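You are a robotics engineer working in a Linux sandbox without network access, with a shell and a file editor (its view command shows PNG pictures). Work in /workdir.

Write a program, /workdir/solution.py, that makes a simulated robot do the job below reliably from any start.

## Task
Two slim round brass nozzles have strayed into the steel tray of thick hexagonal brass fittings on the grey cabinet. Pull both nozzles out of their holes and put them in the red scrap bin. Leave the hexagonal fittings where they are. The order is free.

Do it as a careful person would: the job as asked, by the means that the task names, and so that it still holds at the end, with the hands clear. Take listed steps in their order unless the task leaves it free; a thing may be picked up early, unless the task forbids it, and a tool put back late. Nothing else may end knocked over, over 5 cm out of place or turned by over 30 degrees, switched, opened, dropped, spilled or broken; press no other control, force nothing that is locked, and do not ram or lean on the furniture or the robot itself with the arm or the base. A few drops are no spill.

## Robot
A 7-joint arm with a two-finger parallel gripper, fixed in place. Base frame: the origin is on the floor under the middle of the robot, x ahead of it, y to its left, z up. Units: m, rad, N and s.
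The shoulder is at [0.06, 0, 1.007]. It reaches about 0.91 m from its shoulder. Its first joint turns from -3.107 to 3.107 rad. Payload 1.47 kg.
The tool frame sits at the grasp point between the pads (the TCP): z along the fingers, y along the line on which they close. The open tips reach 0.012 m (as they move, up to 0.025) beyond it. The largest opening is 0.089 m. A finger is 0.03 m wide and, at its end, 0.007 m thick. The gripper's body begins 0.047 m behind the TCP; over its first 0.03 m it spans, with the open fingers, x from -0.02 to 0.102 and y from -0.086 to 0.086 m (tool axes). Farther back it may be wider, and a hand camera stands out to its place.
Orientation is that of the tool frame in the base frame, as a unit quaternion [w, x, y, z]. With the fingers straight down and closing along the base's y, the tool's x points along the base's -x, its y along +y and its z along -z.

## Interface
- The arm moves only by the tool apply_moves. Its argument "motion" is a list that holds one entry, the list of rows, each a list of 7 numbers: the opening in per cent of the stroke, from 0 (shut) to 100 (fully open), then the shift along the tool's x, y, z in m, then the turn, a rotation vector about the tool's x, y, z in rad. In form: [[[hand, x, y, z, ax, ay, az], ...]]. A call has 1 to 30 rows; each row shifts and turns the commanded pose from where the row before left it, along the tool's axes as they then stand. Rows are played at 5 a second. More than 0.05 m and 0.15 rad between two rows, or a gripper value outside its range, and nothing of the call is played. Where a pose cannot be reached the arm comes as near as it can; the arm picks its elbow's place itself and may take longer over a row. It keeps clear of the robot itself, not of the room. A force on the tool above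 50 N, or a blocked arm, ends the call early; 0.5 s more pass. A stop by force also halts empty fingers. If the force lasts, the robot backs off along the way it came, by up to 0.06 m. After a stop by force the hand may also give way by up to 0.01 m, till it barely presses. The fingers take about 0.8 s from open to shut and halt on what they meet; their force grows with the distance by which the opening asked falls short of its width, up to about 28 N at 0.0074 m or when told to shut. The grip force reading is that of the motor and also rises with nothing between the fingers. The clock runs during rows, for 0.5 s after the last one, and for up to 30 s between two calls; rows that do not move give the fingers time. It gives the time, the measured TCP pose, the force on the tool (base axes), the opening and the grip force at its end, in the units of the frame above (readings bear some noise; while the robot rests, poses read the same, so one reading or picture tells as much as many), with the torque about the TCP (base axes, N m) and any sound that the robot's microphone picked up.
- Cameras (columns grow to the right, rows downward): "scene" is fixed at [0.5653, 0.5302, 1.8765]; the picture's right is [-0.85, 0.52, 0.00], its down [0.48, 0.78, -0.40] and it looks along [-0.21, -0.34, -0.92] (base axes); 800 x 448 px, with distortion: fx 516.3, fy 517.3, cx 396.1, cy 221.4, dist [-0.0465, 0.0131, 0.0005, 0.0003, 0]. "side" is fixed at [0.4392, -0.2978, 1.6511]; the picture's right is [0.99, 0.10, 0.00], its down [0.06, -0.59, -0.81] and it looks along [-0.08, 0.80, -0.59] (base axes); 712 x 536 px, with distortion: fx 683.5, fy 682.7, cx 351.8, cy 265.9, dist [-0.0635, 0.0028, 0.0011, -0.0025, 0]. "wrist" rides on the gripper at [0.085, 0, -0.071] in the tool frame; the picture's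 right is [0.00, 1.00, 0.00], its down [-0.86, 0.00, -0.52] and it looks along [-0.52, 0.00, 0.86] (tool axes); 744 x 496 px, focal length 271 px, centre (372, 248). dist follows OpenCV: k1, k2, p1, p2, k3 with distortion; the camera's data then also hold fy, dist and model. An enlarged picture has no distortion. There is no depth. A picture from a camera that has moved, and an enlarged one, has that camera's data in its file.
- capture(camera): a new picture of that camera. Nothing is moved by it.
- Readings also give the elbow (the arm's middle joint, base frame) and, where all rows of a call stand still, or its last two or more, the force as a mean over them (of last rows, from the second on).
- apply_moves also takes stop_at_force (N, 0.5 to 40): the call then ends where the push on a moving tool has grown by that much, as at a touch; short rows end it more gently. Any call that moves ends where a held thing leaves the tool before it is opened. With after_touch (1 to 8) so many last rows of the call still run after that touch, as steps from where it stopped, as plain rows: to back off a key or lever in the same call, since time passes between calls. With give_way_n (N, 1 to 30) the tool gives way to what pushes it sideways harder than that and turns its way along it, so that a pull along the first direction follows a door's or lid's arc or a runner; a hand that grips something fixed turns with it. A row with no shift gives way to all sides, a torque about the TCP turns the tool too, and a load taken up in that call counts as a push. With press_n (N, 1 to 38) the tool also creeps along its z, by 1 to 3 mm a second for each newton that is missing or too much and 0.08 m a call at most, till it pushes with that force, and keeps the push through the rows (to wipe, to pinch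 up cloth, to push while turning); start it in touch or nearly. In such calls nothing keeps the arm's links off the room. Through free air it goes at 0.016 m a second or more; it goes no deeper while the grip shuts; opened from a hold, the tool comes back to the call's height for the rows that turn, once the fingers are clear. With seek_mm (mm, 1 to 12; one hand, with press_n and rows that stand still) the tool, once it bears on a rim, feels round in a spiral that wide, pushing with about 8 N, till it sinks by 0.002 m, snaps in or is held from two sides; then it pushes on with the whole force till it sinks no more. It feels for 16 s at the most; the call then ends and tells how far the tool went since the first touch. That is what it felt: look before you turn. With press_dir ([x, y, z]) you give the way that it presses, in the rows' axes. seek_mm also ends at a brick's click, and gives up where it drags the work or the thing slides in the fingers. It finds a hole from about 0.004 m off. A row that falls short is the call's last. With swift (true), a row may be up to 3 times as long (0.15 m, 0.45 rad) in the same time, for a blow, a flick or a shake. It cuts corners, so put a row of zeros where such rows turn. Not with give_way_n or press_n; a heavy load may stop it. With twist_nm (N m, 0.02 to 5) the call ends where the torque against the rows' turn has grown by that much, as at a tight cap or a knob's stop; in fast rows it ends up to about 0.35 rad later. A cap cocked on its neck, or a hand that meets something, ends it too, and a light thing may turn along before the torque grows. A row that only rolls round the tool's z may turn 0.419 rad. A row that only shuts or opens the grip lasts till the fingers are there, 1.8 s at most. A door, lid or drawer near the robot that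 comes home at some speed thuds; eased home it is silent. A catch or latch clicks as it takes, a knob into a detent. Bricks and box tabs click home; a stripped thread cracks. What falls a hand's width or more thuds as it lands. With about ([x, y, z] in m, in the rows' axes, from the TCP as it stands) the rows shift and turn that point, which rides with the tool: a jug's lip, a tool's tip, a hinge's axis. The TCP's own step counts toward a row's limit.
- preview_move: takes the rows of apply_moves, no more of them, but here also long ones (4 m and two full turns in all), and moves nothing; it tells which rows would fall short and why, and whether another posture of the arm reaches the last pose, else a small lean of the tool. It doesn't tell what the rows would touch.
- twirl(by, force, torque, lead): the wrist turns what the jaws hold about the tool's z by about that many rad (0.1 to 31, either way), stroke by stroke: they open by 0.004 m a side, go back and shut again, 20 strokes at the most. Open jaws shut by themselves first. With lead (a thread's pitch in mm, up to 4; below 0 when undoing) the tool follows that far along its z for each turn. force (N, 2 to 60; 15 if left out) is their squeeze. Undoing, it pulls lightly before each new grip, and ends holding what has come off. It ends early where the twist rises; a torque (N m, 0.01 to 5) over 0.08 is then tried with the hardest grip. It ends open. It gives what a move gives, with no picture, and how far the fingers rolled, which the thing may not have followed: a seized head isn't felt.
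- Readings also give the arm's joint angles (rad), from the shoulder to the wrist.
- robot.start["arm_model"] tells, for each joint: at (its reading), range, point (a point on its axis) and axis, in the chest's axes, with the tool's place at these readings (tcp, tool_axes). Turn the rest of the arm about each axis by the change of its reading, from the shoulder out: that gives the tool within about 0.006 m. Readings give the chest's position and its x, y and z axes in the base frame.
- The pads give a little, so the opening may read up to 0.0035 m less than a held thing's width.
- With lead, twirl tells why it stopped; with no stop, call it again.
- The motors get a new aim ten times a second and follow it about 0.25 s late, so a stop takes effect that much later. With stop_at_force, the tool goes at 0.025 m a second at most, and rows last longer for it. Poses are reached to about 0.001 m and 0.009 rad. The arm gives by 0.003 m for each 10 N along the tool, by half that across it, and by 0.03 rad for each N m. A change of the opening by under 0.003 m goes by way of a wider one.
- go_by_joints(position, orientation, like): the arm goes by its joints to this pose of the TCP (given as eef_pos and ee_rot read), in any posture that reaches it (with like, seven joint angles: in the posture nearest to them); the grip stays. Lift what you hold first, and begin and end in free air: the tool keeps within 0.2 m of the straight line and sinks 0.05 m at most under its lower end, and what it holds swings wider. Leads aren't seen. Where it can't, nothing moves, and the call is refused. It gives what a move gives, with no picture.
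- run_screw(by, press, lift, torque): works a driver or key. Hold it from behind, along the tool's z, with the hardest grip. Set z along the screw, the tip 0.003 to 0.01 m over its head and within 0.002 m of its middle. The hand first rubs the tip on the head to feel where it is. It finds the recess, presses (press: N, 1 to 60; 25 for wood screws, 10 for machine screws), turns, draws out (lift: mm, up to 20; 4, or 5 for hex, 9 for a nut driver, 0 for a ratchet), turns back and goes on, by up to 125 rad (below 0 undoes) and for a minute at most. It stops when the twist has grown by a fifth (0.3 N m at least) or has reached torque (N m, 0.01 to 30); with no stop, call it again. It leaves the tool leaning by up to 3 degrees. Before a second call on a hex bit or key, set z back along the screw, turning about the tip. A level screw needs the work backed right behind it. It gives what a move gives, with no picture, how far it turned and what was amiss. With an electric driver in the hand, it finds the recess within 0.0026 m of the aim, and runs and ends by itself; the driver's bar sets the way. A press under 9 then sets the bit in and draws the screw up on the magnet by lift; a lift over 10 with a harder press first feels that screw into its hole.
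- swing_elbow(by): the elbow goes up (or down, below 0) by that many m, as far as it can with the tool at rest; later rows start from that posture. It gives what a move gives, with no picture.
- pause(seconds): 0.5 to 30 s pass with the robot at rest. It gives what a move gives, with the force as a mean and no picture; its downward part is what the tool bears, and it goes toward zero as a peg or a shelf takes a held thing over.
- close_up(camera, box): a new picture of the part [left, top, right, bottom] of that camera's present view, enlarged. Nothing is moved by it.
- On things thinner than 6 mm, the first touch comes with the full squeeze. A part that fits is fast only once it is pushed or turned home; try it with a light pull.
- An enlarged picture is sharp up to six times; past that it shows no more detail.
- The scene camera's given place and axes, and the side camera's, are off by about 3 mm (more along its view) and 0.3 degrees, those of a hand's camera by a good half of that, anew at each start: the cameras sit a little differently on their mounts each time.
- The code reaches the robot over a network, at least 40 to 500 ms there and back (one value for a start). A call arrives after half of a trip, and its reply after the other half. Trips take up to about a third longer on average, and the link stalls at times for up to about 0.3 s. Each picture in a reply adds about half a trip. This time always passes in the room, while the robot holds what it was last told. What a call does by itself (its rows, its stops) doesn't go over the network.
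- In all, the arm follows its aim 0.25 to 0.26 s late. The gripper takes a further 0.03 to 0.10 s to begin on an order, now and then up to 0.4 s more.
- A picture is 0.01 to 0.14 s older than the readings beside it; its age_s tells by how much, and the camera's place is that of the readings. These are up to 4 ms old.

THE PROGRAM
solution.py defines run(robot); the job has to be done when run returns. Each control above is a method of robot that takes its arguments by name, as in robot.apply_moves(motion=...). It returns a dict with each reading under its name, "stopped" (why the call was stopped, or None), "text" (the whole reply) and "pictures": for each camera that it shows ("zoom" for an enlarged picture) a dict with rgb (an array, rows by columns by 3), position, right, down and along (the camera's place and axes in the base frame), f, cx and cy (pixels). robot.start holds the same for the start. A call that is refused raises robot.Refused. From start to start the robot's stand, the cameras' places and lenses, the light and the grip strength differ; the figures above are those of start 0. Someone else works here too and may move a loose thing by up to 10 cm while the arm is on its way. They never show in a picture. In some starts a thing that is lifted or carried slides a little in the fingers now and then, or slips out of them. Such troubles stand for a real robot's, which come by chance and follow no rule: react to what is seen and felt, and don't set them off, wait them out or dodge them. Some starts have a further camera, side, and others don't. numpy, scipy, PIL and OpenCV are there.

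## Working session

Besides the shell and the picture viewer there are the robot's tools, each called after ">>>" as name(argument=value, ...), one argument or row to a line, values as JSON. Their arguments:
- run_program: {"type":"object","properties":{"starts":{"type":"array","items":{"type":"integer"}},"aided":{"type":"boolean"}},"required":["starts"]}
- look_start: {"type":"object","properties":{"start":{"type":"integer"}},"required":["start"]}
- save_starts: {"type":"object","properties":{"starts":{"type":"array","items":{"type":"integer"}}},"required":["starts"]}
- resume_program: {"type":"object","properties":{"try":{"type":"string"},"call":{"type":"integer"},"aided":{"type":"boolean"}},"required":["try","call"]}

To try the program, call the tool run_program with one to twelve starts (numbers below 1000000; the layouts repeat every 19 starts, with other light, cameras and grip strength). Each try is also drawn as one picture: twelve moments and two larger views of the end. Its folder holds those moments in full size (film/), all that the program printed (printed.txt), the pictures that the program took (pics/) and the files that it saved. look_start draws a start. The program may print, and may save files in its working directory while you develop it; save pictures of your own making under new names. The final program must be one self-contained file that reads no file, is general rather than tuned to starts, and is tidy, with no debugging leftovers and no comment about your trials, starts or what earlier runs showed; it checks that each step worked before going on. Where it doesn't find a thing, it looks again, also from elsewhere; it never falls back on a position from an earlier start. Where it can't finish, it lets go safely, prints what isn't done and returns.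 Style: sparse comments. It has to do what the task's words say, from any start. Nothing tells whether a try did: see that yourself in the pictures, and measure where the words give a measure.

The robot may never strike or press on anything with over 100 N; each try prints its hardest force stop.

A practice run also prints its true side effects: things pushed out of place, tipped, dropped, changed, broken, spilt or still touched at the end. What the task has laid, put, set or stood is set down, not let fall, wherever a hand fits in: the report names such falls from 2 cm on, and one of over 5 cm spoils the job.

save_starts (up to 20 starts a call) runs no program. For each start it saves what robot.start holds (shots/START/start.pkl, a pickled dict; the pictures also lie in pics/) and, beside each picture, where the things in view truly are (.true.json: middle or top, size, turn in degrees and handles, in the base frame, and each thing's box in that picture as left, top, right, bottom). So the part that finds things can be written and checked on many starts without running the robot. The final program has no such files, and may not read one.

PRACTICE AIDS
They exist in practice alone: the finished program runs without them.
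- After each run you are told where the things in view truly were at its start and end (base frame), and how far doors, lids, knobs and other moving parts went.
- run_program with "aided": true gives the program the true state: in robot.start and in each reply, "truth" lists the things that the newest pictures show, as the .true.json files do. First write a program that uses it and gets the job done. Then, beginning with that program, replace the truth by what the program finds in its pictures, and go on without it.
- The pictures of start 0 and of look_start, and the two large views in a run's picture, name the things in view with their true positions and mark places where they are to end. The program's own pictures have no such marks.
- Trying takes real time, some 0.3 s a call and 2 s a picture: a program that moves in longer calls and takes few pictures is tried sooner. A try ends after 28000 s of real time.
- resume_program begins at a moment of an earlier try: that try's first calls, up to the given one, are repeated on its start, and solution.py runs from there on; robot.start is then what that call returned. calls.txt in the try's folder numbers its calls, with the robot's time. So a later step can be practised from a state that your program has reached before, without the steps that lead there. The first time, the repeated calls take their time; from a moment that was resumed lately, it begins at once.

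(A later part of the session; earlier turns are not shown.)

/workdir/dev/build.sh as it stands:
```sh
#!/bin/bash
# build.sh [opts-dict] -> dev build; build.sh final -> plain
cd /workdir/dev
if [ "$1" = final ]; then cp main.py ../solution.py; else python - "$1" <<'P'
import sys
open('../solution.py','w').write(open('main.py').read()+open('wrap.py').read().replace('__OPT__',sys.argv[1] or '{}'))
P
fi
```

```bash
cd /workdir; sed -n 860,1200p dev/main.py
```

```text
        self.state = self.robot.apply_moves(motion=[rows[:30]], press_n=force,
                                            press_dir=self.rotation.inv().apply(-UP).tolist())

    def holding(self):
        return self.opening == 0 and self.state["width"] > 0.008

    def view(self, spot=None):
        """A picture from the hand, enlarged round a spot if one is given."""
        if spot is None:
            picture = self.robot.capture(camera="wrist")["pictures"]["wrist"]
        else:
            x, y, z = self.rotation.inv().apply(spot - self.position) - CAMERA
            depth = z * np.cos(CAMERA_TILT) - x * np.sin(CAMERA_TILT)
            down = -x * np.cos(CAMERA_TILT) - z * np.sin(CAMERA_TILT)
            lens = self.robot.start["pictures"]["wrist"]
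            size = np.array(lens["rgb"].shape[1::-1])
            half = size * min(0.5, 0.07 / depth * lens["f"] / size[1])
            middle = np.clip(np.array([y, down]) / depth * lens["f"] + size / 2, half, size - half)
            box = np.r_[middle - half, middle + half].round().astype(int).tolist()
            picture = self.robot.close_up(camera="wrist", box=box)["pictures"]["zoom"]
        view = View(picture, self.gains)
        self.gains, view.tool = view.gains, (self.position, self.rotation)
        view.eye += self.rotation.apply(self.mount)
        fingers = [self.position + self.rotation.apply(list(product(*np.reshape(box, (3, 2)))))
                   for box in hand_boxes(self.state["width"])[:6]]
        view.hand = cv2.dilate(view.cover(fingers), np.ones((5, 5)))
        return view

    def calibrate(self, views):
        """Correct the hand camera's place from pictures taken with the fingers wide open."""
        error = mount_error(views)
        self.mount += error
        for view in views:
            view.eye += view.tool[1].apply(error)


class Job:
    def __init__(self, robot):
        self.robot, self.arm = robot, Arm(robot)
        self.shoulder = self.arm.shoulder
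        self.bin = self.tray = self.gate = self.load = None
        self.occupied, self.idle_looks = np.ones(len(HOLES), bool), 0
        self.views, self.nozzles, self.tried, self.way_out = [], [], [], []

    @property
    def fittings(self):
        return self.tray.world(HOLES[self.occupied])

    @property
    def usual(self):
        return facing((self.tray or self.bin).yaw, CAMERA_TILT)

    def workspace(self, without, spot):
        others = [nozzle for nozzle in self.nozzles if nozzle is not without]
        return Workspace(self.tray, self.bin, self.fittings, others, self.shoulder, spot)

    def spot_bin(self):
        """Find the bin before the arm moves: with the fixed cameras together, else with each camera alone."""
        pictures = self.robot.start["pictures"]
        for _ in range(3):
            fixed = [name for name in ("scene", "side") if name in pictures]
            for names in [fixed] + [[name] for name in pictures]:
                self.bin = find_bin([View(pictures[name]) for name in names], self.shoulder[2], 0.02)
                if self.bin:
                    if self.bin.local(self.shoulder)[0] > 0:
                        self.bin = Frame(*self.bin.origin, self.bin.yaw + np.pi)
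                    return
            pictures = {name: self.robot.capture(camera=name)["pictures"][name] for name in pictures}
        raise Setback("the red bin is not to be seen")

    def enter(self):
        """Get in line with the bin without advancing, since the cell's wall stands beside the way in."""
        x, y, z = self.bin.local(self.arm.position)
        if abs(y) > 0.19 and x < -0.25:
            self.arm.move(self.bin.world([min(x, -0.37), y, z]))
            self.arm.move(self.bin.world([-0.37, np.sign(y) * 0.19, z]))
        way_in = unit((self.bin.world([-0.31, 0, 0]) - self.shoulder) * [1, 1, 0])
        folded = self.shoulder + 0.28 * way_in + 0.28 * UP
        self.arm.move(folded if x < -0.25 else self.bin.world([x, 0, z]))
        self.arm.unwind(self.bin.yaw)
        self.gate = folded, facing(self.bin.yaw, 0)

    def look_from(self, spot, height=LOOK_HEIGHT, zoom=None):
        """A picture with the camera over a spot, or as far toward it as the arm reaches with ease."""
        rotation = self.usual
        position = spot - rotation.apply(CAMERA)
        position[2] = self.bin.origin[2] + height
        while not in_reach(position, rotation, self.shoulder) and np.linalg.norm((position - self.shoulder)[:2]) > 0.3:
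            position -= 0.01 * unit((position - self.shoulder) * [1, 1, 0])
        self.arm.move(position, rotation)
        return self.arm.view(zoom)

    def measure(self, views):
        self.arm.calibrate(views)
        self.bin = find_bin(views, self.bin.origin[2], 0.006) or self.bin
        tray = find_tray(views, self.bin)
        if tray and self.views:
            shift = tray.local(self.tray.origin)[:2]
            rows = np.round(shift / PITCH) * PITCH
            if abs(shift - rows).max() < 0.006:
                tray = Frame(*tray.world([*rows, 0]), tray.yaw)
            else:
                self.occupied[:] = True
        self.tray = tray or self.tray
        return tray

    def survey(self, shift):
        """Look from over the bin and from beside it, and find the bin, the tray, the fittings and the nozzles."""
        self.arm.grip(STROKE)
        if self.arm.wound():
            self.arm.move(*self.gate)
            self.arm.unwind(self.bin.yaw)
        views = [self.look_from(self.bin.world(np.add([0.02, 0, 0], shift)))]
        if not self.tray and not self.measure(views):
            raise Setback("the tray is not to be seen")
        side = 0.135 * np.sign(self.bin.local(self.tray.origin)[1])
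        views += [self.look_from(self.bin.world(np.add([x, side, 0], shift))) for x in (0.07, -0.05)]
        self.measure(views)
        self.occupied &= ~holes_without_fitting(views, self.tray, self.bin)
        self.views, self.nozzles = views, find_nozzles(views, self.tray, self.bin, self.fittings)

    def inspect(self, nozzle):
        """Sharpen a nozzle's pose with enlarged pictures from nearby."""
        views = list(self.views)
        upright = nozzle.axis[2] > 0.96
        for offset in [(0.03, 0, 0)] if upright else [(-0.04, 0, 0), (0.06, 0, 0)]:
            spot = self.tray.local(nozzle.centre) + offset
            spot[1] = np.clip(spot[1], 0.03 - TRAY_INSIDE[1], TRAY_INSIDE[1] - 0.03)
            views.append(self.look_from(self.tray.world(spot), TRAVEL_HEIGHT, nozzle.centre))
        others = fitting_solids(self.fittings, 0.001)
        others += [solid for other in self.nozzles if other is not nozzle for solid in other.solids(0.001)]
        better = judge_nozzle(views, nozzle.centre, others, self.tray, self.bin)
        if not better:
            raise Setback("the nozzle is not where it was seen")
        nozzle.centre, nozzle.axis = better.centre, better.axis
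        if abs(nozzle.axis[2]) > 0.98:
            nozzle.axis = UP * np.sign(nozzle.axis[2])

    def contacts(self, nozzle):
        in_vain = [contact for place, contact in self.tried if np.linalg.norm(place - nozzle.centre) < 0.006]
        return plan_contacts(nozzle, self.workspace(nozzle, nozzle.centre), in_vain)

    def choose_contact(self, nozzle):
        for contact in self.contacts(nozzle):
            self.tried.append((nozzle.centre, contact))
            if self.arm.can_follow(contact.path[::-1]):
                return contact
        raise Setback("there is no clear way to the nozzle")

    def approach(self, nozzle, contact):
        """Bring the fingers to the nozzle, feeling the way over the last stretch."""
        arm = self.arm
        seat, lifted, hover, top = contact.path
        arm.opening = contact.opening
        arm.move(*top)
        self.way_out = [top]
        arm.move(*hover, tolerance=0.002)
        self.confirm(nozzle)
        self.way_out = [hover, top]
        blocked = arm.move(*lifted, step=0.005, tolerance=0.0015, touch=5)
        if not blocked:
            self.way_out = [lifted, hover, top]
            blocked = arm.move(*seat, step=0.003, tolerance=0.0012, touch=4)
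        if blocked and np.linalg.norm(arm.position - contact.position) > 0.005:
            raise Setback("the fingers met something on the way to the nozzle")
        if blocked:
            arm.move(arm.position + 0.0015 * UP)

    def stroke(self, shift):
        """Drag or roll the nozzle aside under the shut fingertips."""
        arm = self.arm
        if not arm.move(arm.position - 0.008 * UP, step=0.0015, touch=2):
            raise Setback("the fingertips did not meet the nozzle")
        arm.rub(shift, 4)
        arm.move(arm.position + 0.015 * UP)

    def draw(self, pinch):
        """Pinch the nozzle, draw it aside just above the plate and put it down again."""
        arm, shift = self.arm, pinch.shifts[0]
        arm.grip(0)
        start = arm.position
        if arm.holding() and not arm.move(start + shift * UP, step=0.004, touch=8):
            arm.move(start + shift, step=0.005, touch=6)
            arm.move(arm.position - shift * UP, step=0.002, touch=2)
        arm.grip(pinch.opening)
        arm.move(arm.position + 0.025 * UP, step=0.005, touch=8)
        self.way_out.pop(0)

    def pick(self, nozzle, grip):
        """Close the fingers on the nozzle and lift it to the travel height."""
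        arm = self.arm
        arm.grip(0)
        held = nozzle.relative_to(*arm.pose)
        if not 0.009 < arm.state["width"] < max(grip.width + 0.004, 0.026):
            arm.grip(grip.opening)
            raise Setback("the fingers did not close on the nozzle")
        if arm.move(*grip.path[1], step=0.005, touch=10):
            arm.grip(grip.opening)
            raise Setback("the nozzle is caught")
        self.load, self.way_out = (nozzle, held, grip.rotation), grip.path[2:]
        self.withdraw()
        self.check_hold()

    def fetch(self, nozzle):
        """Pick a nozzle up or, where the fingers have no room for that, move it into the open."""
        self.inspect(nozzle)
        contact, self.idle_looks = self.choose_contact(nozzle), 0
        self.approach(nozzle, contact)
        if contact.shifts is None:
            self.pick(nozzle, contact)
        elif contact.opening:
            self.draw(contact)
        else:
            self.stroke(contact.shifts[0])
        self.withdraw()

    def confirm(self, nozzle):
        """Check from close by that the nozzle is still where the grasp expects it."""
        view = self.arm.view(nozzle.centre)
        brass, shown = agreement(nozzle, [view], [view.unhidden([], nozzle.centre, self.bin)], self.tray.origin[2])
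        if shown[0] > 0.3 and brass[0] < 0.25 * shown[0]:
            raise Setback("the nozzle has moved")

    def check_hold(self):
        if not self.arm.holding():
            raise Setback("the nozzle slipped out of the fingers")

    def put_in_bin(self, nozzle, held, as_picked):
        view = self.look_from(self.bin.world([0.04, 0, 0]), TRAVEL_HEIGHT)
        self.check_hold()
        before, self.bin = self.bin, find_bin([view], self.bin.origin[2], 0.0) or self.bin
        inside = [other for other in self.nozzles if in_bin(other.centre, before)]
        for other in inside:
            other.centre = self.bin.world(before.local(other.centre))
        spots = self.bin.world([[x, 0, 0] for x in (0.03, 0.045, 0.015, -0.03, -0.015, 0.0, 0.06, -0.045)])
        tilts = np.arcsin(as_picked.apply([1, 0, 0])[2]), 0.4 * CAMERA_TILT, 0.7 * CAMERA_TILT, CAMERA_TILT
        rotations = [facing(self.bin.yaw, tilt) for tilt in tilts]
        self.set_down(nozzle, held, spots, rotations, self.bin.origin[2] + BIN_FLOOR)

    def put_on_tray(self, nozzle, held, as_picked):
        """Set the held nozzle down on the roomiest part of the plate."""
        space = self.workspace(nozzle, nozzle.centre)
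        spots = space.bare[np.argsort(-space.roominess(space.bare))[:6]]
        self.set_down(nozzle, held, spots, [as_picked, self.usual], self.tray.origin[2])

    def set_down(self, nozzle, held, spots, rotations, floor):
        """Lower the held nozzle till it touches, beside the other or else on it, then let go and rise."""
        arm, opening, space = self.arm, round(self.arm.state["width"] + 0.012, 3), self.workspace(nozzle, spots[0])
        path = plan_set_down(held, opening, space, spots, rotations, floor)
        if not path:
            space.nozzles = [other for other in space.nozzles if abs(other.axis[2]) > 0.7]
            path = plan_set_down(held, opening, space, spots, rotations, floor)
        if not path:
            raise Setback("there is no clear place to set the nozzle down")
        (position, rotation), top = path
        arm.move(*top, tolerance=0.002)
        self.check_hold()
        self.way_out = [top]
        arm.move(position + 0.055 * UP, rotation, tolerance=0.002)
        self.check_hold()
        touched = (arm.move(position + 0.015 * UP, rotation, step=0.005, touch=3)
                   or arm.move(position - 0.012 * UP, rotation, step=0.002, touch=3))
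        if touched and arm.holding() and arm.position[2] > position[2] + 0.04:
            raise Setback("something is in the way of setting the nozzle down")
        arm.grip(opening)
        self.withdraw()

    def withdraw(self):
        while self.way_out:
            self.arm.move(*self.way_out.pop(0))

    def back_out(self):
        """Withdraw after a setback; only the last stage has to be reached."""
        while len(self.way_out) > 1:
            with suppress(Setback):
                self.arm.move(*self.way_out.pop(0))
        self.withdraw()

    def easiest_stray(self):
        def ease(nozzle):
            return max((contact.merit for contact in self.contacts(nozzle)), default=-np.inf)

        strays = [nozzle for nozzle in self.nozzles if not in_bin(nozzle.centre, self.bin)]
        if not strays:
            raise Setback("a nozzle is not to be seen")
        return max(strays, key=ease) if len(strays) > 1 else strays[0]

    def binned(self):
        return sum(in_bin(nozzle.centre, self.bin) for nozzle in self.nozzles)

    def clear_tray(self):
        """Look, and carry a nozzle over, until a look shows both in the bin."""
        for _ in range(MAX_ROUNDS):
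            try:
                if not self.arm.holding():
                    self.idle_looks += 1
                    self.survey(LOOK_SHIFTS[self.idle_looks - 1])
                    if self.binned() == WANTED:
                        return
                    self.fetch(self.easiest_stray())
                if self.arm.holding():
                    self.put_in_bin(*self.load)
            except Setback as setback:
                print("Setback:", setback)
                self.back_out()
                if self.idle_looks == len(LOOK_SHIFTS):
                    return

    def leave(self):
        """Put down what is still held, and bring the hand clear."""
        self.back_out()
        if self.arm.holding():
            with suppress(Setback):
                self.put_on_tray(*self.load)
            self.back_out()
        if self.arm.holding():
            raise Setback("a nozzle could not be set down")
        if self.gate:
            self.arm.opening = STROKE
            self.arm.move(*self.gate)


def run(robot):
    job = Job(robot)
    try:
        job.spot_bin()
        job.enter()
        job.clear_tray()
    except (Setback, robot.Refused) as trouble:
        print("Giving up:", trouble)
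    try:
        job.leave()
    except (Setback, robot.Refused) as trouble:
        print("The arm could not be brought clear:", trouble)
    if job.binned() == WANTED:
        print("Both nozzles are in the scrap bin.")
    else:
        print(f"Not done: {job.binned()} of {WANTED} nozzles were last seen in the scrap bin.")
```

```bash
cd /workdir; dev/build.sh final; md5sum solution.py dev/main.py; python -c "import ast;ast.parse(open('solution.py').read())"
```

```text
8afafc2871540517b38bcd4e76b1666b  solution.py
8afafc2871540517b38bcd4e76b1666b  dev/main.py
```

>>> run_program(
  starts=[13013,14014,15015,16016,17017,18018,19019,20020,21021,22022,23023,24024],
  aided=false,
)

```text
start 13013: the program ran to its end; ended at 193 s after 91 calls; force stops 0; side effects: none; picture: runs/039_start13013/film.png
truly, at the start (base frame, m): brass nozzle middle [0.461, 0.536, 0.979], turned -135.0 degrees; scrap bin middle [0.543, 0.373, 1.028], turned -45.0 degrees; brass nozzle middle [0.382, 0.458, 0.979], turned -135.0 degrees
truly, at the end (base frame, m): brass nozzle middle [0.563, 0.394, 0.995], turned -80.0 degrees; scrap bin middle [0.543, 0.373, 1.028], turned -45.0 degrees; brass nozzle middle [0.524, 0.355, 0.995], turned -135.0 degrees
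Setback: the nozzle slipped out of the fingers
Both nozzles are in the scrap bin.

start 14014: the program ran to its end; ended at 154 s after 72 calls; force stops 0; side effects: none; picture: runs/039_start14014/film.png
truly, at the start (base frame, m): brass nozzle middle [0.461, 0.536, 0.979], turned -135.0 degrees; scrap bin middle [0.543, 0.373, 1.028], turned -45.0 degrees; brass nozzle middle [0.382, 0.458, 0.979], turned -135.0 degrees
truly, at the end (base frame, m): brass nozzle middle [0.566, 0.396, 0.995], turned -135.0 degrees; scrap bin middle [0.543, 0.373, 1.028], turned -45.0 degrees; brass nozzle middle [0.523, 0.356, 0.995], turned -135.0 degrees
Both nozzles are in the scrap bin.

start 15015: the program ran to its end; ended at 144 s after 71 calls; force stops 0; side effects: none; picture: runs/039_start15015/film.png
truly, at the start (base frame, m): brass nozzle middle [0.496, 0.501, 0.979], turned -135.0 degrees; scrap bin middle [0.578, 0.338, 1.028], turned -45.0 degrees; brass nozzle middle [0.418, 0.422, 0.979], turned -135.0 degrees
truly, at the end (base frame, m): brass nozzle middle [0.578, 0.34, 0.995], turned -135.0 degrees; scrap bin middle [0.578, 0.338, 1.028], turned -45.0 degrees; brass nozzle middle [0.545, 0.307, 0.995], turned -135.0 degrees
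Both nozzles are in the scrap bin.

start 16016: the program ran to its end; ended at 133 s after 67 calls; force stops 0; side effects: none; picture: runs/039_start16016/film.png
truly, at the start (base frame, m): brass nozzle middle [0.461, 0.536, 0.979], turned -135.0 degrees; scrap bin middle [0.543, 0.373, 1.028], turned -45.0 degrees; brass nozzle middle [0.383, 0.457, 0.979], turned -135.0 degrees
truly, at the end (base frame, m): brass nozzle middle [0.567, 0.397, 0.995], turned -134.0 degrees; scrap bin middle [0.543, 0.373, 1.028], turned -45.0 degrees; brass nozzle middle [0.524, 0.354, 0.995], turned -135.0 degrees
Both nozzles are in the scrap bin.

start 17017: the program ran to its end; ended at 176 s after 89 calls; force stops 0; side effects: none; picture: runs/039_start17017/film.png
truly, at the start (base frame, m): brass nozzle middle [0.496, 0.501, 0.979], turned -135.0 degrees; scrap bin middle [0.578, 0.338, 1.028], turned -45.0 degrees; brass nozzle middle [0.418, 0.422, 0.979], turned -135.0 degrees
truly, at the end (base frame, m): brass nozzle middle [0.6, 0.36, 0.995], turned -121.0 degrees; scrap bin middle [0.578, 0.338, 1.028], turned -45.0 degrees; brass nozzle middle [0.556, 0.316, 0.995], turned -135.0 degrees
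Setback: the nozzle slipped out of the fingers
Both nozzles are in the scrap bin.

start 18018: the program ran to its end; ended at 149 s after 78 calls; force stops 0; side effects: none; picture: runs/039_start18018/film.png
truly, at the start (base frame, m): brass nozzle middle [0.567, 0.501, 0.979], turned -135.0 degrees; scrap bin middle [0.649, 0.338, 1.028], turned -45.0 degrees; brass nozzle middle [0.489, 0.422, 0.979], turned -135.0 degrees
truly, at the end (base frame, m): brass nozzle middle [0.673, 0.36, 0.995], turned -135.0 degrees; scrap bin middle [0.649, 0.338, 1.028], turned -45.0 degrees; brass nozzle middle [0.605, 0.29, 0.981], turned 106.0 degrees
Both nozzles are in the scrap bin.

start 19019: the program ran to its end; ended at 807 s after 381 calls; force stops 0; side effects: none; picture: runs/039_start19019/film.png
truly, at the start (base frame, m): brass nozzle middle [0.461, 0.465, 0.979], turned -135.0 degrees; scrap bin middle [0.543, 0.303, 1.028], turned -45.0 degrees; brass nozzle middle [0.382, 0.387, 0.979], turned -135.0 degrees
truly, at the end (base frame, m): brass nozzle middle [0.566, 0.322, 0.981], turned 159.0 degrees; scrap bin middle [0.545, 0.302, 1.028], turned -46.0 degrees; brass nozzle middle [0.522, 0.277, 0.995], turned -146.0 degrees
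Setback: the nozzle slipped out of the fingers
Setback: the nozzle slipped out of the fingers
Setback: the nozzle slipped out of the fingers
Setback: the nozzle slipped out of the fingers
Setback: the nozzle slipped out of the fingers
Both nozzles are in the scrap bin.

start 20020: the program ran to its end; ended at 145 s after 71 calls; force stops 0; side effects: none; picture: runs/039_start20020/film.png
truly, at the start (base frame, m): brass nozzle middle [0.567, 0.501, 0.979], turned -135.0 degrees; scrap bin middle [0.649, 0.338, 1.028], turned -45.0 degrees; brass nozzle middle [0.489, 0.422, 0.979], turned -135.0 degrees
truly, at the end (base frame, m): brass nozzle middle [0.638, 0.325, 0.995], turned -136.0 degrees; scrap bin middle [0.649, 0.338, 1.028], turned -45.0 degrees; brass nozzle middle [0.597, 0.292, 0.981], turned -2.0 degrees
Both nozzles are in the scrap bin.

start 21021: the program ran to its end; ended at 139 s after 65 calls; force stops 0; side effects: none; picture: runs/039_start21021/film.png
truly, at the start (base frame, m): brass nozzle middle [0.461, 0.536, 0.979], turned -135.0 degrees; scrap bin middle [0.543, 0.373, 1.028], turned -45.0 degrees; brass nozzle middle [0.382, 0.458, 0.979], turned -135.0 degrees
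truly, at the end (base frame, m): brass nozzle middle [0.566, 0.395, 0.995], turned -135.0 degrees; scrap bin middle [0.543, 0.373, 1.028], turned -45.0 degrees; brass nozzle middle [0.524, 0.355, 0.995], turned -135.0 degrees
Both nozzles are in the scrap bin.

start 22022: the program ran to its end; ended at 173 s after 89 calls; force stops 0; side effects: none; picture: runs/039_start22022/film.png
truly, at the start (base frame, m): brass nozzle middle [0.496, 0.501, 0.979], turned -135.0 degrees; scrap bin middle [0.578, 0.338, 1.028], turned -45.0 degrees; brass nozzle middle [0.418, 0.422, 0.979], turned -135.0 degrees
truly, at the end (base frame, m): brass nozzle middle [0.598, 0.359, 0.995], turned -127.0 degrees; scrap bin middle [0.578, 0.338, 1.028], turned -45.0 degrees; brass nozzle middle [0.56, 0.32, 0.995], turned -144.0 degrees
Setback: the nozzle slipped out of the fingers
Both nozzles are in the scrap bin.

start 23023: the program ran to its end; ended at 198 s after 92 calls; force stops 0; side effects: none; picture: runs/039_start23023/film.png
truly, at the start (base frame, m): brass nozzle middle [0.461, 0.536, 0.979], turned -135.0 degrees; scrap bin middle [0.543, 0.373, 1.028], turned -45.0 degrees; brass nozzle middle [0.382, 0.458, 0.979], turned -135.0 degrees
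truly, at the end (base frame, m): brass nozzle middle [0.52, 0.352, 0.995], turned -135.0 degrees; scrap bin middle [0.543, 0.373, 1.028], turned -45.0 degrees; brass nozzle middle [0.556, 0.386, 0.995], turned 179.0 degrees
Setback: the nozzle slipped out of the fingers
Both nozzles are in the scrap bin.

start 24024: the program ran to its end; ended at 144 s after 76 calls; force stops 0; side effects: none; picture: runs/039_start24024/film.png
truly, at the start (base frame, m): brass nozzle middle [0.461, 0.465, 0.979], turned -135.0 degrees; scrap bin middle [0.543, 0.303, 1.028], turned -45.0 degrees; brass nozzle middle [0.382, 0.387, 0.979], turned -135.0 degrees
truly, at the end (base frame, m): brass nozzle middle [0.547, 0.307, 0.981], turned 27.0 degrees; scrap bin middle [0.543, 0.303, 1.028], turned -45.0 degrees; brass nozzle middle [0.521, 0.28, 0.995], turned -135.0 degrees
Both nozzles are in the scrap bin.
```

View /workdir/runs/039_start19019/film.png

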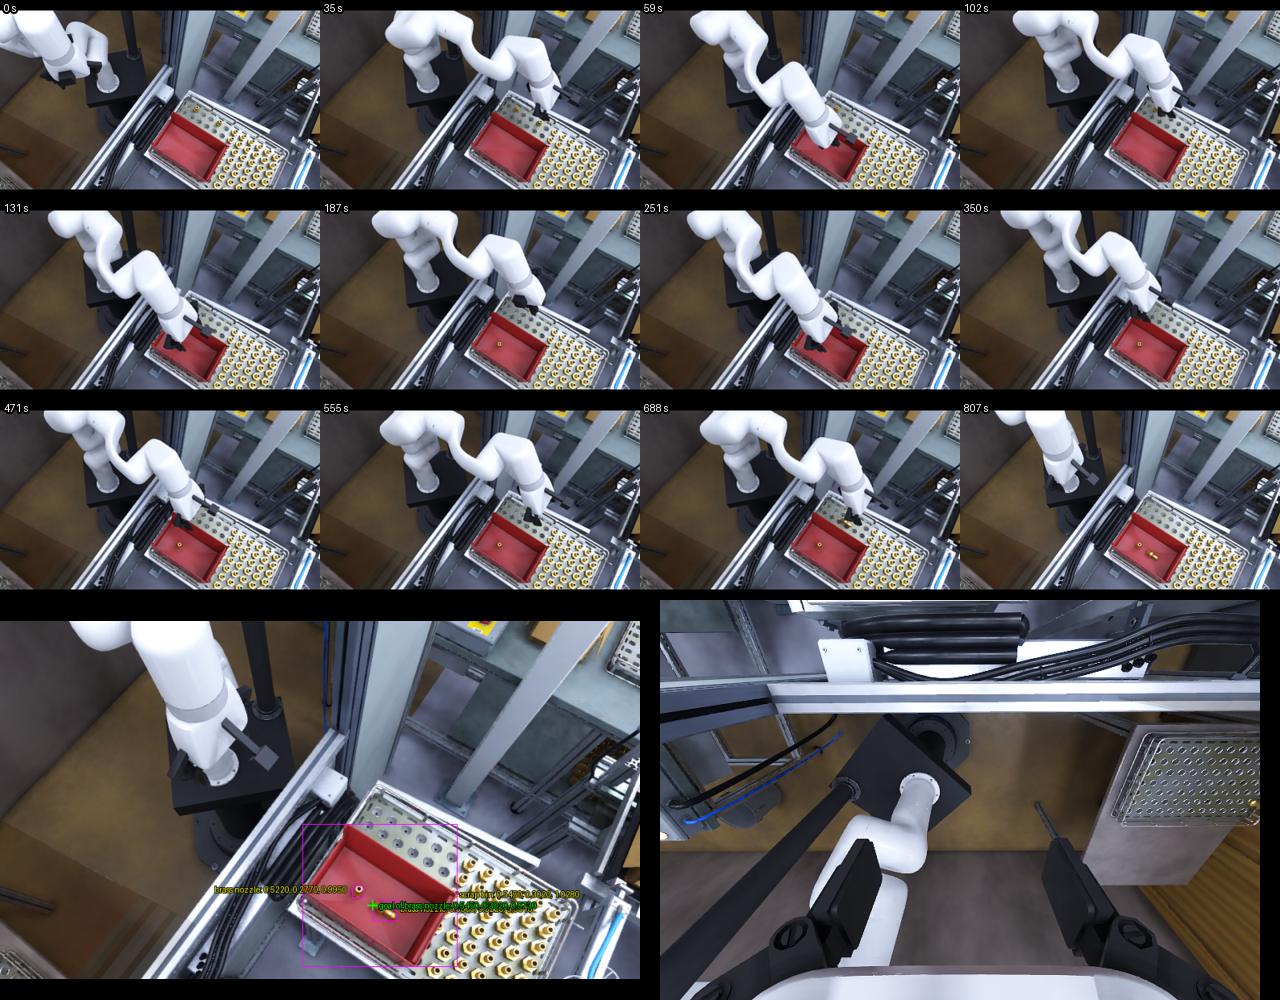

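```bash
cd /workdir; ls runs/039_start19019 runs/039_start19019/pics | head -30; wc -l runs/039_start19019/calls.txt; head -20 runs/039_start19019/calls.txt | cut -c1-250; cat runs/039_start19019/printed.txt; cat dev/build.sh; cat dev/brief.sh
```

```text
runs/039_start19019:
calls.txt
film
film.png
pics
printed.txt
solution.py

runs/039_start19019/pics:
000_scene.json
000_scene.png
000_side.json
000_side.png
000_wrist.json
000_wrist.png
009_wrist.json
009_wrist.png
011_wrist.json
011_wrist.png
014_wrist.json
014_wrist.png
017_zoom.json
017_zoom.png
023_zoom.json
023_zoom.png
036_wrist.json
036_wrist.png
039_wrist.json
039_wrist.png
042_wrist.json
381 runs/039_start19019/calls.txt
1 3.5 s apply_moves
2 4.9 s go_by_joints
3 6.5 s go_by_joints
4 8.0 s go_by_joints
5 9.0 s apply_moves
6 12.0 s apply_moves
7 12.1 s capture
8 15.6 s apply_moves
9 15.7 s capture
10 17.4 s apply_moves
11 17.5 s capture
12 35.1 s apply_moves
13 35.2 s close_up
14 41.5 s preview_move
15 42.7 s apply_moves
16 44.5 s apply_moves
17 45.3 s apply_moves
18 45.4 s close_up
19 47.4 s apply_moves
20 48.1 s apply_moves
Setback: the nozzle slipped out of the fingers
Setback: the nozzle slipped out of the fingers
Setback: the nozzle slipped out of the fingers
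Setback: the nozzle slipped out of the fingers
Setback: the nozzle slipped out of the fingers
Both nozzles are in the scrap bin.
#!/bin/bash
# build.sh [opts-dict] -> dev build; build.sh final -> plain
cd /workdir/dev
if [ "$1" = final ]; then cp main.py ../solution.py; else python - "$1" <<'P'
import sys
open('../solution.py','w').write(open('main.py').read()+open('wrap.py').read().replace('__OPT__',sys.argv[1] or '{}'))
P
fi
#!/bin/bash
for d in "$@"; do echo "== $d"; python - "$d" <<'P'
import sys,re
import numpy as np
lines=open(sys.argv[1]+'/out.txt').read().split('\n')
vec=lambda s:[[float(y) for y in x[1:-1].replace(","," ").split()] for x in re.findall(r"\[.*?\]",s)]
for i,l in enumerate(lines):
    if 'GRASP' in l:
        j=i
        while 'INSPECT' not in lines[j]: j-=1
        p=np.array(vec(l)[0]); near=lambda key:min([x for x in lines[j+1:j+5] if key in x] or ['[0,0,0]'],key=lambda x:np.linalg.norm(vec(x)[0]-p)).strip()
        ws=[]
        for m in lines[i+1:]:
            if 'SETBACK' in m or 'SURVEY' in m or 'DROP' in m: break
            r=re.match(r'(\d+) move \d+ (\d*) t \S+ \[.*?, (\S+)\] F .* w (\S+) (.*)',m)
            if r: ws.append(float(r[4]))
        ws=[w for k,w in enumerate(ws) if k==0 or abs(w-ws[k-1])>.0008]
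        print(' ',near('seen')[5:],'T',near('true')[5:],'|',re.sub(r' top.*','',l.strip()[6:]).replace(', ',' ').replace('open ',''),ws[1:4])
    elif 'SETBACK' in l or 'Trace' in l: print('     ',l.strip()[:70])
P
done
```

```bash
cd /workdir; python - <<'P'
import glob,cv2,numpy as np,os
fs=sorted(glob.glob('runs/039_start19019/pics/*_zoom.png'))
print(len(fs))
ims=[]
for f in fs:
    im=cv2.resize(cv2.imread(f),(240,160),interpolation=cv2.INTER_AREA)
    cv2.putText(im,os.path.basename(f)[:3],(3,14),0,0.5,(0,255,0),1)
    ims.append(im)
while len(ims)%6: ims.append(ims[0]*0)
cv2.imwrite('dev/m_19019.png',np.vstack([np.hstack(ims[i:i+6]) for i in range(0,len(ims),6)]))
P
cat dev/wrap.py | head -120
```

```text
43


# ---- development wrapper ----
import pickle as _pickle, time as _time, traceback as _tb
_run = run
_OPT = __OPT__


class _Spy:
    def __init__(self, robot):
        self._r, self.start, self.Refused = robot, robot.start, robot.Refused
        self.log, self.out = [('start', robot.start)], open('out.txt', 'w')
        self.last, self.truth, self.n = robot.start, robot.start.get('truth'), 0
        self.O = np.zeros(3)

    def say(self, *a):
        print(*a, file=self.out, flush=True)

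    def __getattr__(self, name):
        def call(**kw):
            r = getattr(self._r, name)(**kw)
            self.n += 1
            if name == 'apply_moves':
                self.last = r
                self.say(self.n, 'move', len(kw['motion'][0]), kw.get('stop_at_force', ''), 't', r['time'], self.uv(r['eef_pos']), 'F', r['force'], 'w', r['width'], (r['stopped'] or '')[:90], 'SHORT' if 'out of reach' in r['text'] else '')
                if r['stopped']: self.say('      q', r['joint angles'], 'elbow', self.uv(r['elbow']))
            elif name == 'go_by_joints':
                self.last = r
                self.say(self.n, 'joints t', r['time'], self.uv(r['eef_pos']), r['joint angles'], 'elbow', self.uv(r['elbow']), r['stopped'])
            elif name == 'preview_move':
                self.say(self.n, 'preview', r['text'][:200])
            else:
                self.truth = r.get('truth')
                self.log.append((name, {**self.last, **r}))
                self.say(self.n, name, len(self.log) - 1, 'q', self.last['joint angles'][:3], 'elbow', self.uv(self.last['elbow']))
            return r
        return call

    def uv(self, p):
        s = np.sqrt(.5)
        p = np.array(p) - self.O
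        return np.round([s * (p[0] + p[1]), s * (p[1] - p[0]), p[2]], 4).tolist()


def run(robot):
    spy = _Spy(robot)
    def ax(a): return np.round([(a[0] + a[1]) * .7071, (a[1] - a[0]) * .7071, a[2]], 2).tolist()
    def tell(job, tag):
        spy.say('  ', tag, 'bin', spy.uv(job.bin.origin), round(np.degrees(job.bin.yaw), 1), 'tray', spy.uv(job.tray.origin), round(np.degrees(job.tray.yaw), 1), 'occ', job.occupied.sum())
        for n in job.nozzles: spy.say('     seen', spy.uv(n.centre), ax(n.axis), round(n.fit, 2))
        for t in spy.truth or []:
            if 'noz' in t['name']: spy.say('     true', spy.uv(t['centre']), t['tilt'])
    def hook(name, after):
        f = getattr(Job, name)
        def g(self, *a):
            t = _time.time(); r = f(self, *a); after(self, r, *a); spy.say('   (%s %.1fs)' % (name, _time.time() - t)); return r
        setattr(Job, name, g)
    def origin(job, r):
        b = job.bin.origin
        stands = np.array([[.382, .387], [.382, .458], [.418, .422], [.489, .422], [.418, .351], [.454, .387], [.4535, .458], [.418, .422]])
        A = b[:2] - np.array([.054 + .171, .054 - .171]) * .7071
        T = [t['centre'] for t in spy.truth or [] if 'noz' in t['name']]
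        if len(T) == 2: A = np.array(min(T, key=lambda c: c[0]))[:2]
        spy.O = np.r_[A, 0]
    hook('spot_bin', origin)
    hook('survey', lambda j, r, *a: tell(j, 'SURVEY'))
    hook('inspect', lambda j, r, *a: tell(j, 'INSPECT'))
    hook('choose_contact', lambda j, g, *a: spy.say('   GRASP', round(g.merit, 2), spy.uv(g.path[0][0]), 'x', ax(g.path[0][1].as_matrix()[:, 0]), 'z', ax(g.path[0][1].as_matrix()[:, 2]), 'open', round(g.opening, 3), round(g.width, 4), '' if g.shifts is None else ('PINCH' if g.opening else 'ROLL') + ' %s' % np.round(np.array(ax(100 * g.shifts[0])) / 100, 3), 'top', spy.uv(g.path[-1][0])))
    if _OPT.get('drop'):
        rng = np.random.default_rng(int(1e6 * abs(robot.start['eef_pos'][0] + robot.start['force'][0]) + 1e3 * robot.start['pictures']['scene']['f']) + _OPT.get('seed', 0))
        put, left = Job.put_in_bin, [_OPT['drop']]
        def dropping(self, nozzle, *grasp):
            if left[0] > 0:
                left[0] -= 1
                Z = {'mid': [(-.02, .12), (-.04, .01), (1.06, 1.13)], 'wall': [(-.02, .13), (-.08, -.065), (1.14, 1.15)], 'rim': [(-.02, .12), (.008, .018), (1.06, 1.09)],
                     'fit': [(.14, .17), (-.04, .01), (1.08, 1.12)], 'front': [(-.035, -.02), (-.04, .01), (1.06, 1.09)]}
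                u, v, z = [rng.uniform(*r) for r in Z[rng.choice(_OPT.get('zones', ['mid']))]]
                p = self.tray.world([u - .1665, v + .111, 0]); p[2] = 1.166
                while not in_reach(p, self.usual, self.shoulder): p[2] -= .004; p -= .002 * self.tray.axes[:, 0]
                self.arm.move(p, self.usual); self.way_out = [(p.copy(), self.usual)]; p[2] = min(z, p[2]); self.arm.move(p)
                spy.say('   DROP', spy.uv(p)); self.arm.grip(.04)
                raise Setback('test drop')
            return put(self, nozzle, *grasp)
        Job.put_in_bin = dropping
    if 'scene' not in robot.start.get('pictures', {}):
        def resumed(self):
            spy.start.setdefault('pictures', {})['wrist'] = spy.capture(camera='wrist')['pictures']['wrist']
            spy.O = np.r_[_OPT['A'], 0]; self.occupied &= HOLES[:, 0] > 0
            self.bin = Frame(*(np.array(_OPT['A']) + np.array([.054 + .171, .054 - .171]) * .7071), .966, np.pi / 4)
            way_in = unit((self.bin.world([-0.31, 0, 0]) - self.shoulder) * [1, 1, 0])
            self.gate = self.shoulder + 0.28 * way_in + 0.28 * UP, facing(self.bin.yaw, 0)
        Job.spot_bin, Job.enter = resumed, lambda self: None
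    if _OPT.get('giveup'):
        G = globals(); fb, psd, cnt = find_bin, plan_set_down, [0]
        def blind(*a):
            cnt[0] += 1
            return None if cnt[0] <= len(robot.start['pictures']) + 1 else fb(*a)
        G['find_bin'], G['MAX_ROUNDS'] = blind, 2
        G['plan_set_down'] = lambda held, o, space, spots, r, floor: None if floor > space.tray.origin[2] + .002 else psd(held, o, space, spots, r, floor)
    if _OPT.get('noside'): spy.start['pictures'].pop('side', None)
    import warnings; warnings.showwarning = lambda m, c, f, l, *a: spy.say('   WARN', m, l)
    init = Setback.__init__
    def noisy(self, *a): spy.say('   SETBACK', *a); init(self, *a)
    Setback.__init__ = noisy
    try:
        _run(spy)
    except Exception:
        spy.say(_tb.format_exc()); print('CRASH', _tb.format_exc()[-300:])
    _pickle.dump(spy.log, open('log.pkl', 'wb'))
```

View /workdir/dev/m_19019.png

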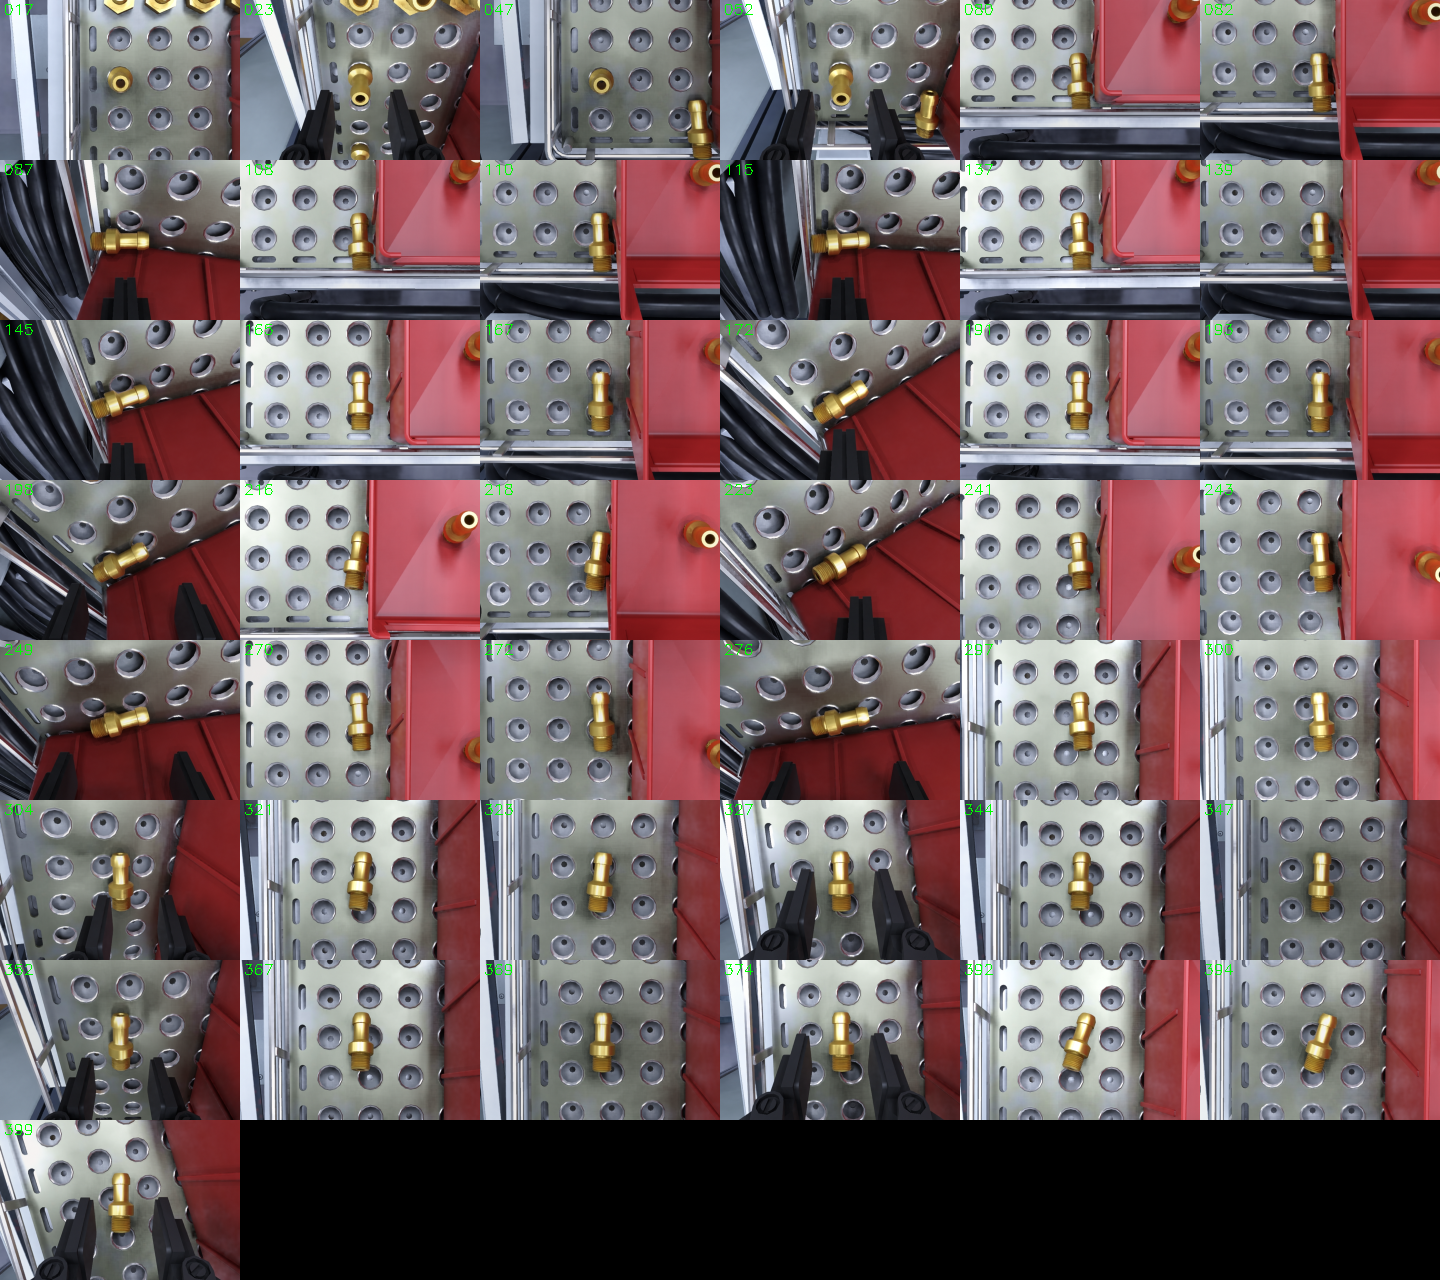

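```bash
cd /workdir; dev/build.sh; tail -3 solution.py
```

```text
    except Exception:
        spy.say(_tb.format_exc()); print('CRASH', _tb.format_exc()[-300:])
    _pickle.dump(spy.log, open('log.pkl', 'wb'))
```

>>> run_program(
  starts=[19019],
  aided=true,
)

```text
start 19019: the program ran to its end; ended at 192 s after 93 calls; force stops 0; side effects: none; picture: runs/040_start19019/film.png
truly, at the start (base frame, m): brass nozzle middle [0.461, 0.465, 0.979], turned -135.0 degrees; scrap bin middle [0.543, 0.303, 1.028], turned -45.0 degrees; brass nozzle middle [0.382, 0.387, 0.979], turned -135.0 degrees
truly, at the end (base frame, m): brass nozzle middle [0.521, 0.282, 0.995], turned -126.0 degrees; scrap bin middle [0.543, 0.303, 1.028], turned -45.0 degrees; brass nozzle middle [0.573, 0.332, 0.981], turned -42.0 degrees
Setback: the nozzle slipped out of the fingers
Both nozzles are in the scrap bin.
```

```bash
cd /workdir; sed -n 255,335p runs/039_start19019/calls.txt | tr '\n' ';'; echo; ls runs/039_start19019/pics | grep png | tail -50 | tr '\n' ' '; cat runs/039_start19019/pics/304_zoom.json | head -c 900
```

```text
255 604.9 s apply_moves;256 605.0 s capture;257 606.7 s apply_moves;258 606.8 s capture;259 608.5 s apply_moves;260 608.6 s capture;261 614.9 s apply_moves;262 615.0 s close_up;263 616.5 s apply_moves;264 616.6 s close_up;265 622.1 s preview_move;266 623.9 s apply_moves;267 626.1 s apply_moves;268 626.2 s close_up;269 628.9 s apply_moves;270 631.2 s apply_moves;271 632.7 s apply_moves;272 634.5 s apply_moves;273 635.3 s apply_moves;274 636.1 s apply_moves;275 637.5 s apply_moves;276 639.3 s apply_moves;277 640.9 s apply_moves;278 641.0 s capture;279 642.9 s apply_moves;280 643.0 s capture;281 644.7 s apply_moves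;282 644.8 s capture;283 651.8 s apply_moves;284 651.9 s close_up;285 653.5 s apply_moves;286 653.6 s close_up;287 657.3 s preview_move;288 658.9 s apply_moves;289 660.3 s apply_moves;290 660.4 s close_up;291 662.1 s apply_moves;292 664.5 s apply_moves;293 665.3 s apply_moves;294 666.7 s apply_moves;295 668.3 s apply_moves;296 669.3 s apply_moves;297 670.1 s apply_moves;298 671.5 s apply_moves;299 673.4 s apply_moves;300 675.0 s apply_moves;301 675.1 s capture;302 676.8 s apply_moves;303 676.9 s capture;304 678.6 s apply_moves;305 678.7 s capture;306 685.9 s apply_moves;307 686.0 s close_up;308 687.5 s apply_moves;309 687.6 s close_up;310 691.1 s preview_move;311 692.2 s apply_moves;312 694.5 s apply_moves;313 696.1 s apply_moves;314 696.2 s close_up;315 697.9 s apply_moves;316 700.4 s apply_moves;317 701.8 s apply_moves;318 703.8 s apply_moves;319 704.8 s apply_moves;320 706.5 s apply_moves;321 708.3 s apply_moves;322 709.9 s apply_moves;323 710.0 s capture;324 712.1 s apply_moves;325 712.2 s capture;326 713.8 s apply_moves;327 713.9 s capture;328 722.0 s apply_moves;329 722.1 s close_up;330 723.7 s apply_moves;331 723.8 s close_up;332 727.9 s preview_move;333 729.4 s apply_moves;334 730.9 s apply_moves;335 731.0 s close_up;
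214_wrist.png 216_zoom.png 218_zoom.png 223_zoom.png 234_wrist.png 236_wrist.png 239_wrist.png 241_zoom.png 243_zoom.png 249_zoom.png 263_wrist.png 266_wrist.png 268_wrist.png 270_zoom.png 272_zoom.png 276_zoom.png 291_wrist.png 293_wrist.png 295_wrist.png 297_zoom.png 300_zoom.png 304_zoom.png 314_wrist.png 316_wrist.png 318_wrist.png 321_zoom.png 323_zoom.png 327_zoom.png 338_wrist.png 340_wrist.png 342_wrist.png 344_zoom.png 347_zoom.png 352_zoom.png 361_wrist.png 363_wrist.png 365_wrist.png 367_zoom.png 369_zoom.png 374_zoom.png 385_wrist.png 388_wrist.png 390_wrist.png 392_zoom.png 394_zoom.png 399_zoom.png 407_wrist.png 416_wrist.png 418_wrist.png 420_wrist.png {"position": [0.4952, 0.4759, 1.126], "right": [0.747, -0.6153, 0.2519], "down": [-0.6554, -0.6175, 0.435], "along": [-0.1121, -0.4899, -0.8645], "f": 607.9, "cx": 414.6, "cy": 231.2, "age_s": 0.021}
```

```bash
cd /workdir; dev/build.sh "{'A':[0.382,0.387]}"
```

```text
(no output)
```

>>> resume_program(
  try="039_start19019",
  call=254,
  aided=true,
)

```text
start 19019: the program ran to its end; ended at 746 s after 66 calls; force stops 2, the hardest at 51 N; side effects: none; picture: runs/041_start19019/film.png
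truly, at the start (base frame, m): brass nozzle middle [0.461, 0.465, 0.979], turned -135.0 degrees; scrap bin middle [0.543, 0.303, 1.028], turned -45.0 degrees; brass nozzle middle [0.382, 0.387, 0.979], turned -135.0 degrees
truly, at the end (base frame, m): brass nozzle middle [0.574, 0.306, 0.981], turned 128.0 degrees; scrap bin middle [0.555, 0.285, 1.028], turned -46.0 degrees; brass nozzle middle [0.531, 0.263, 0.995], turned -146.0 degrees
Both nozzles are in the scrap bin.
```

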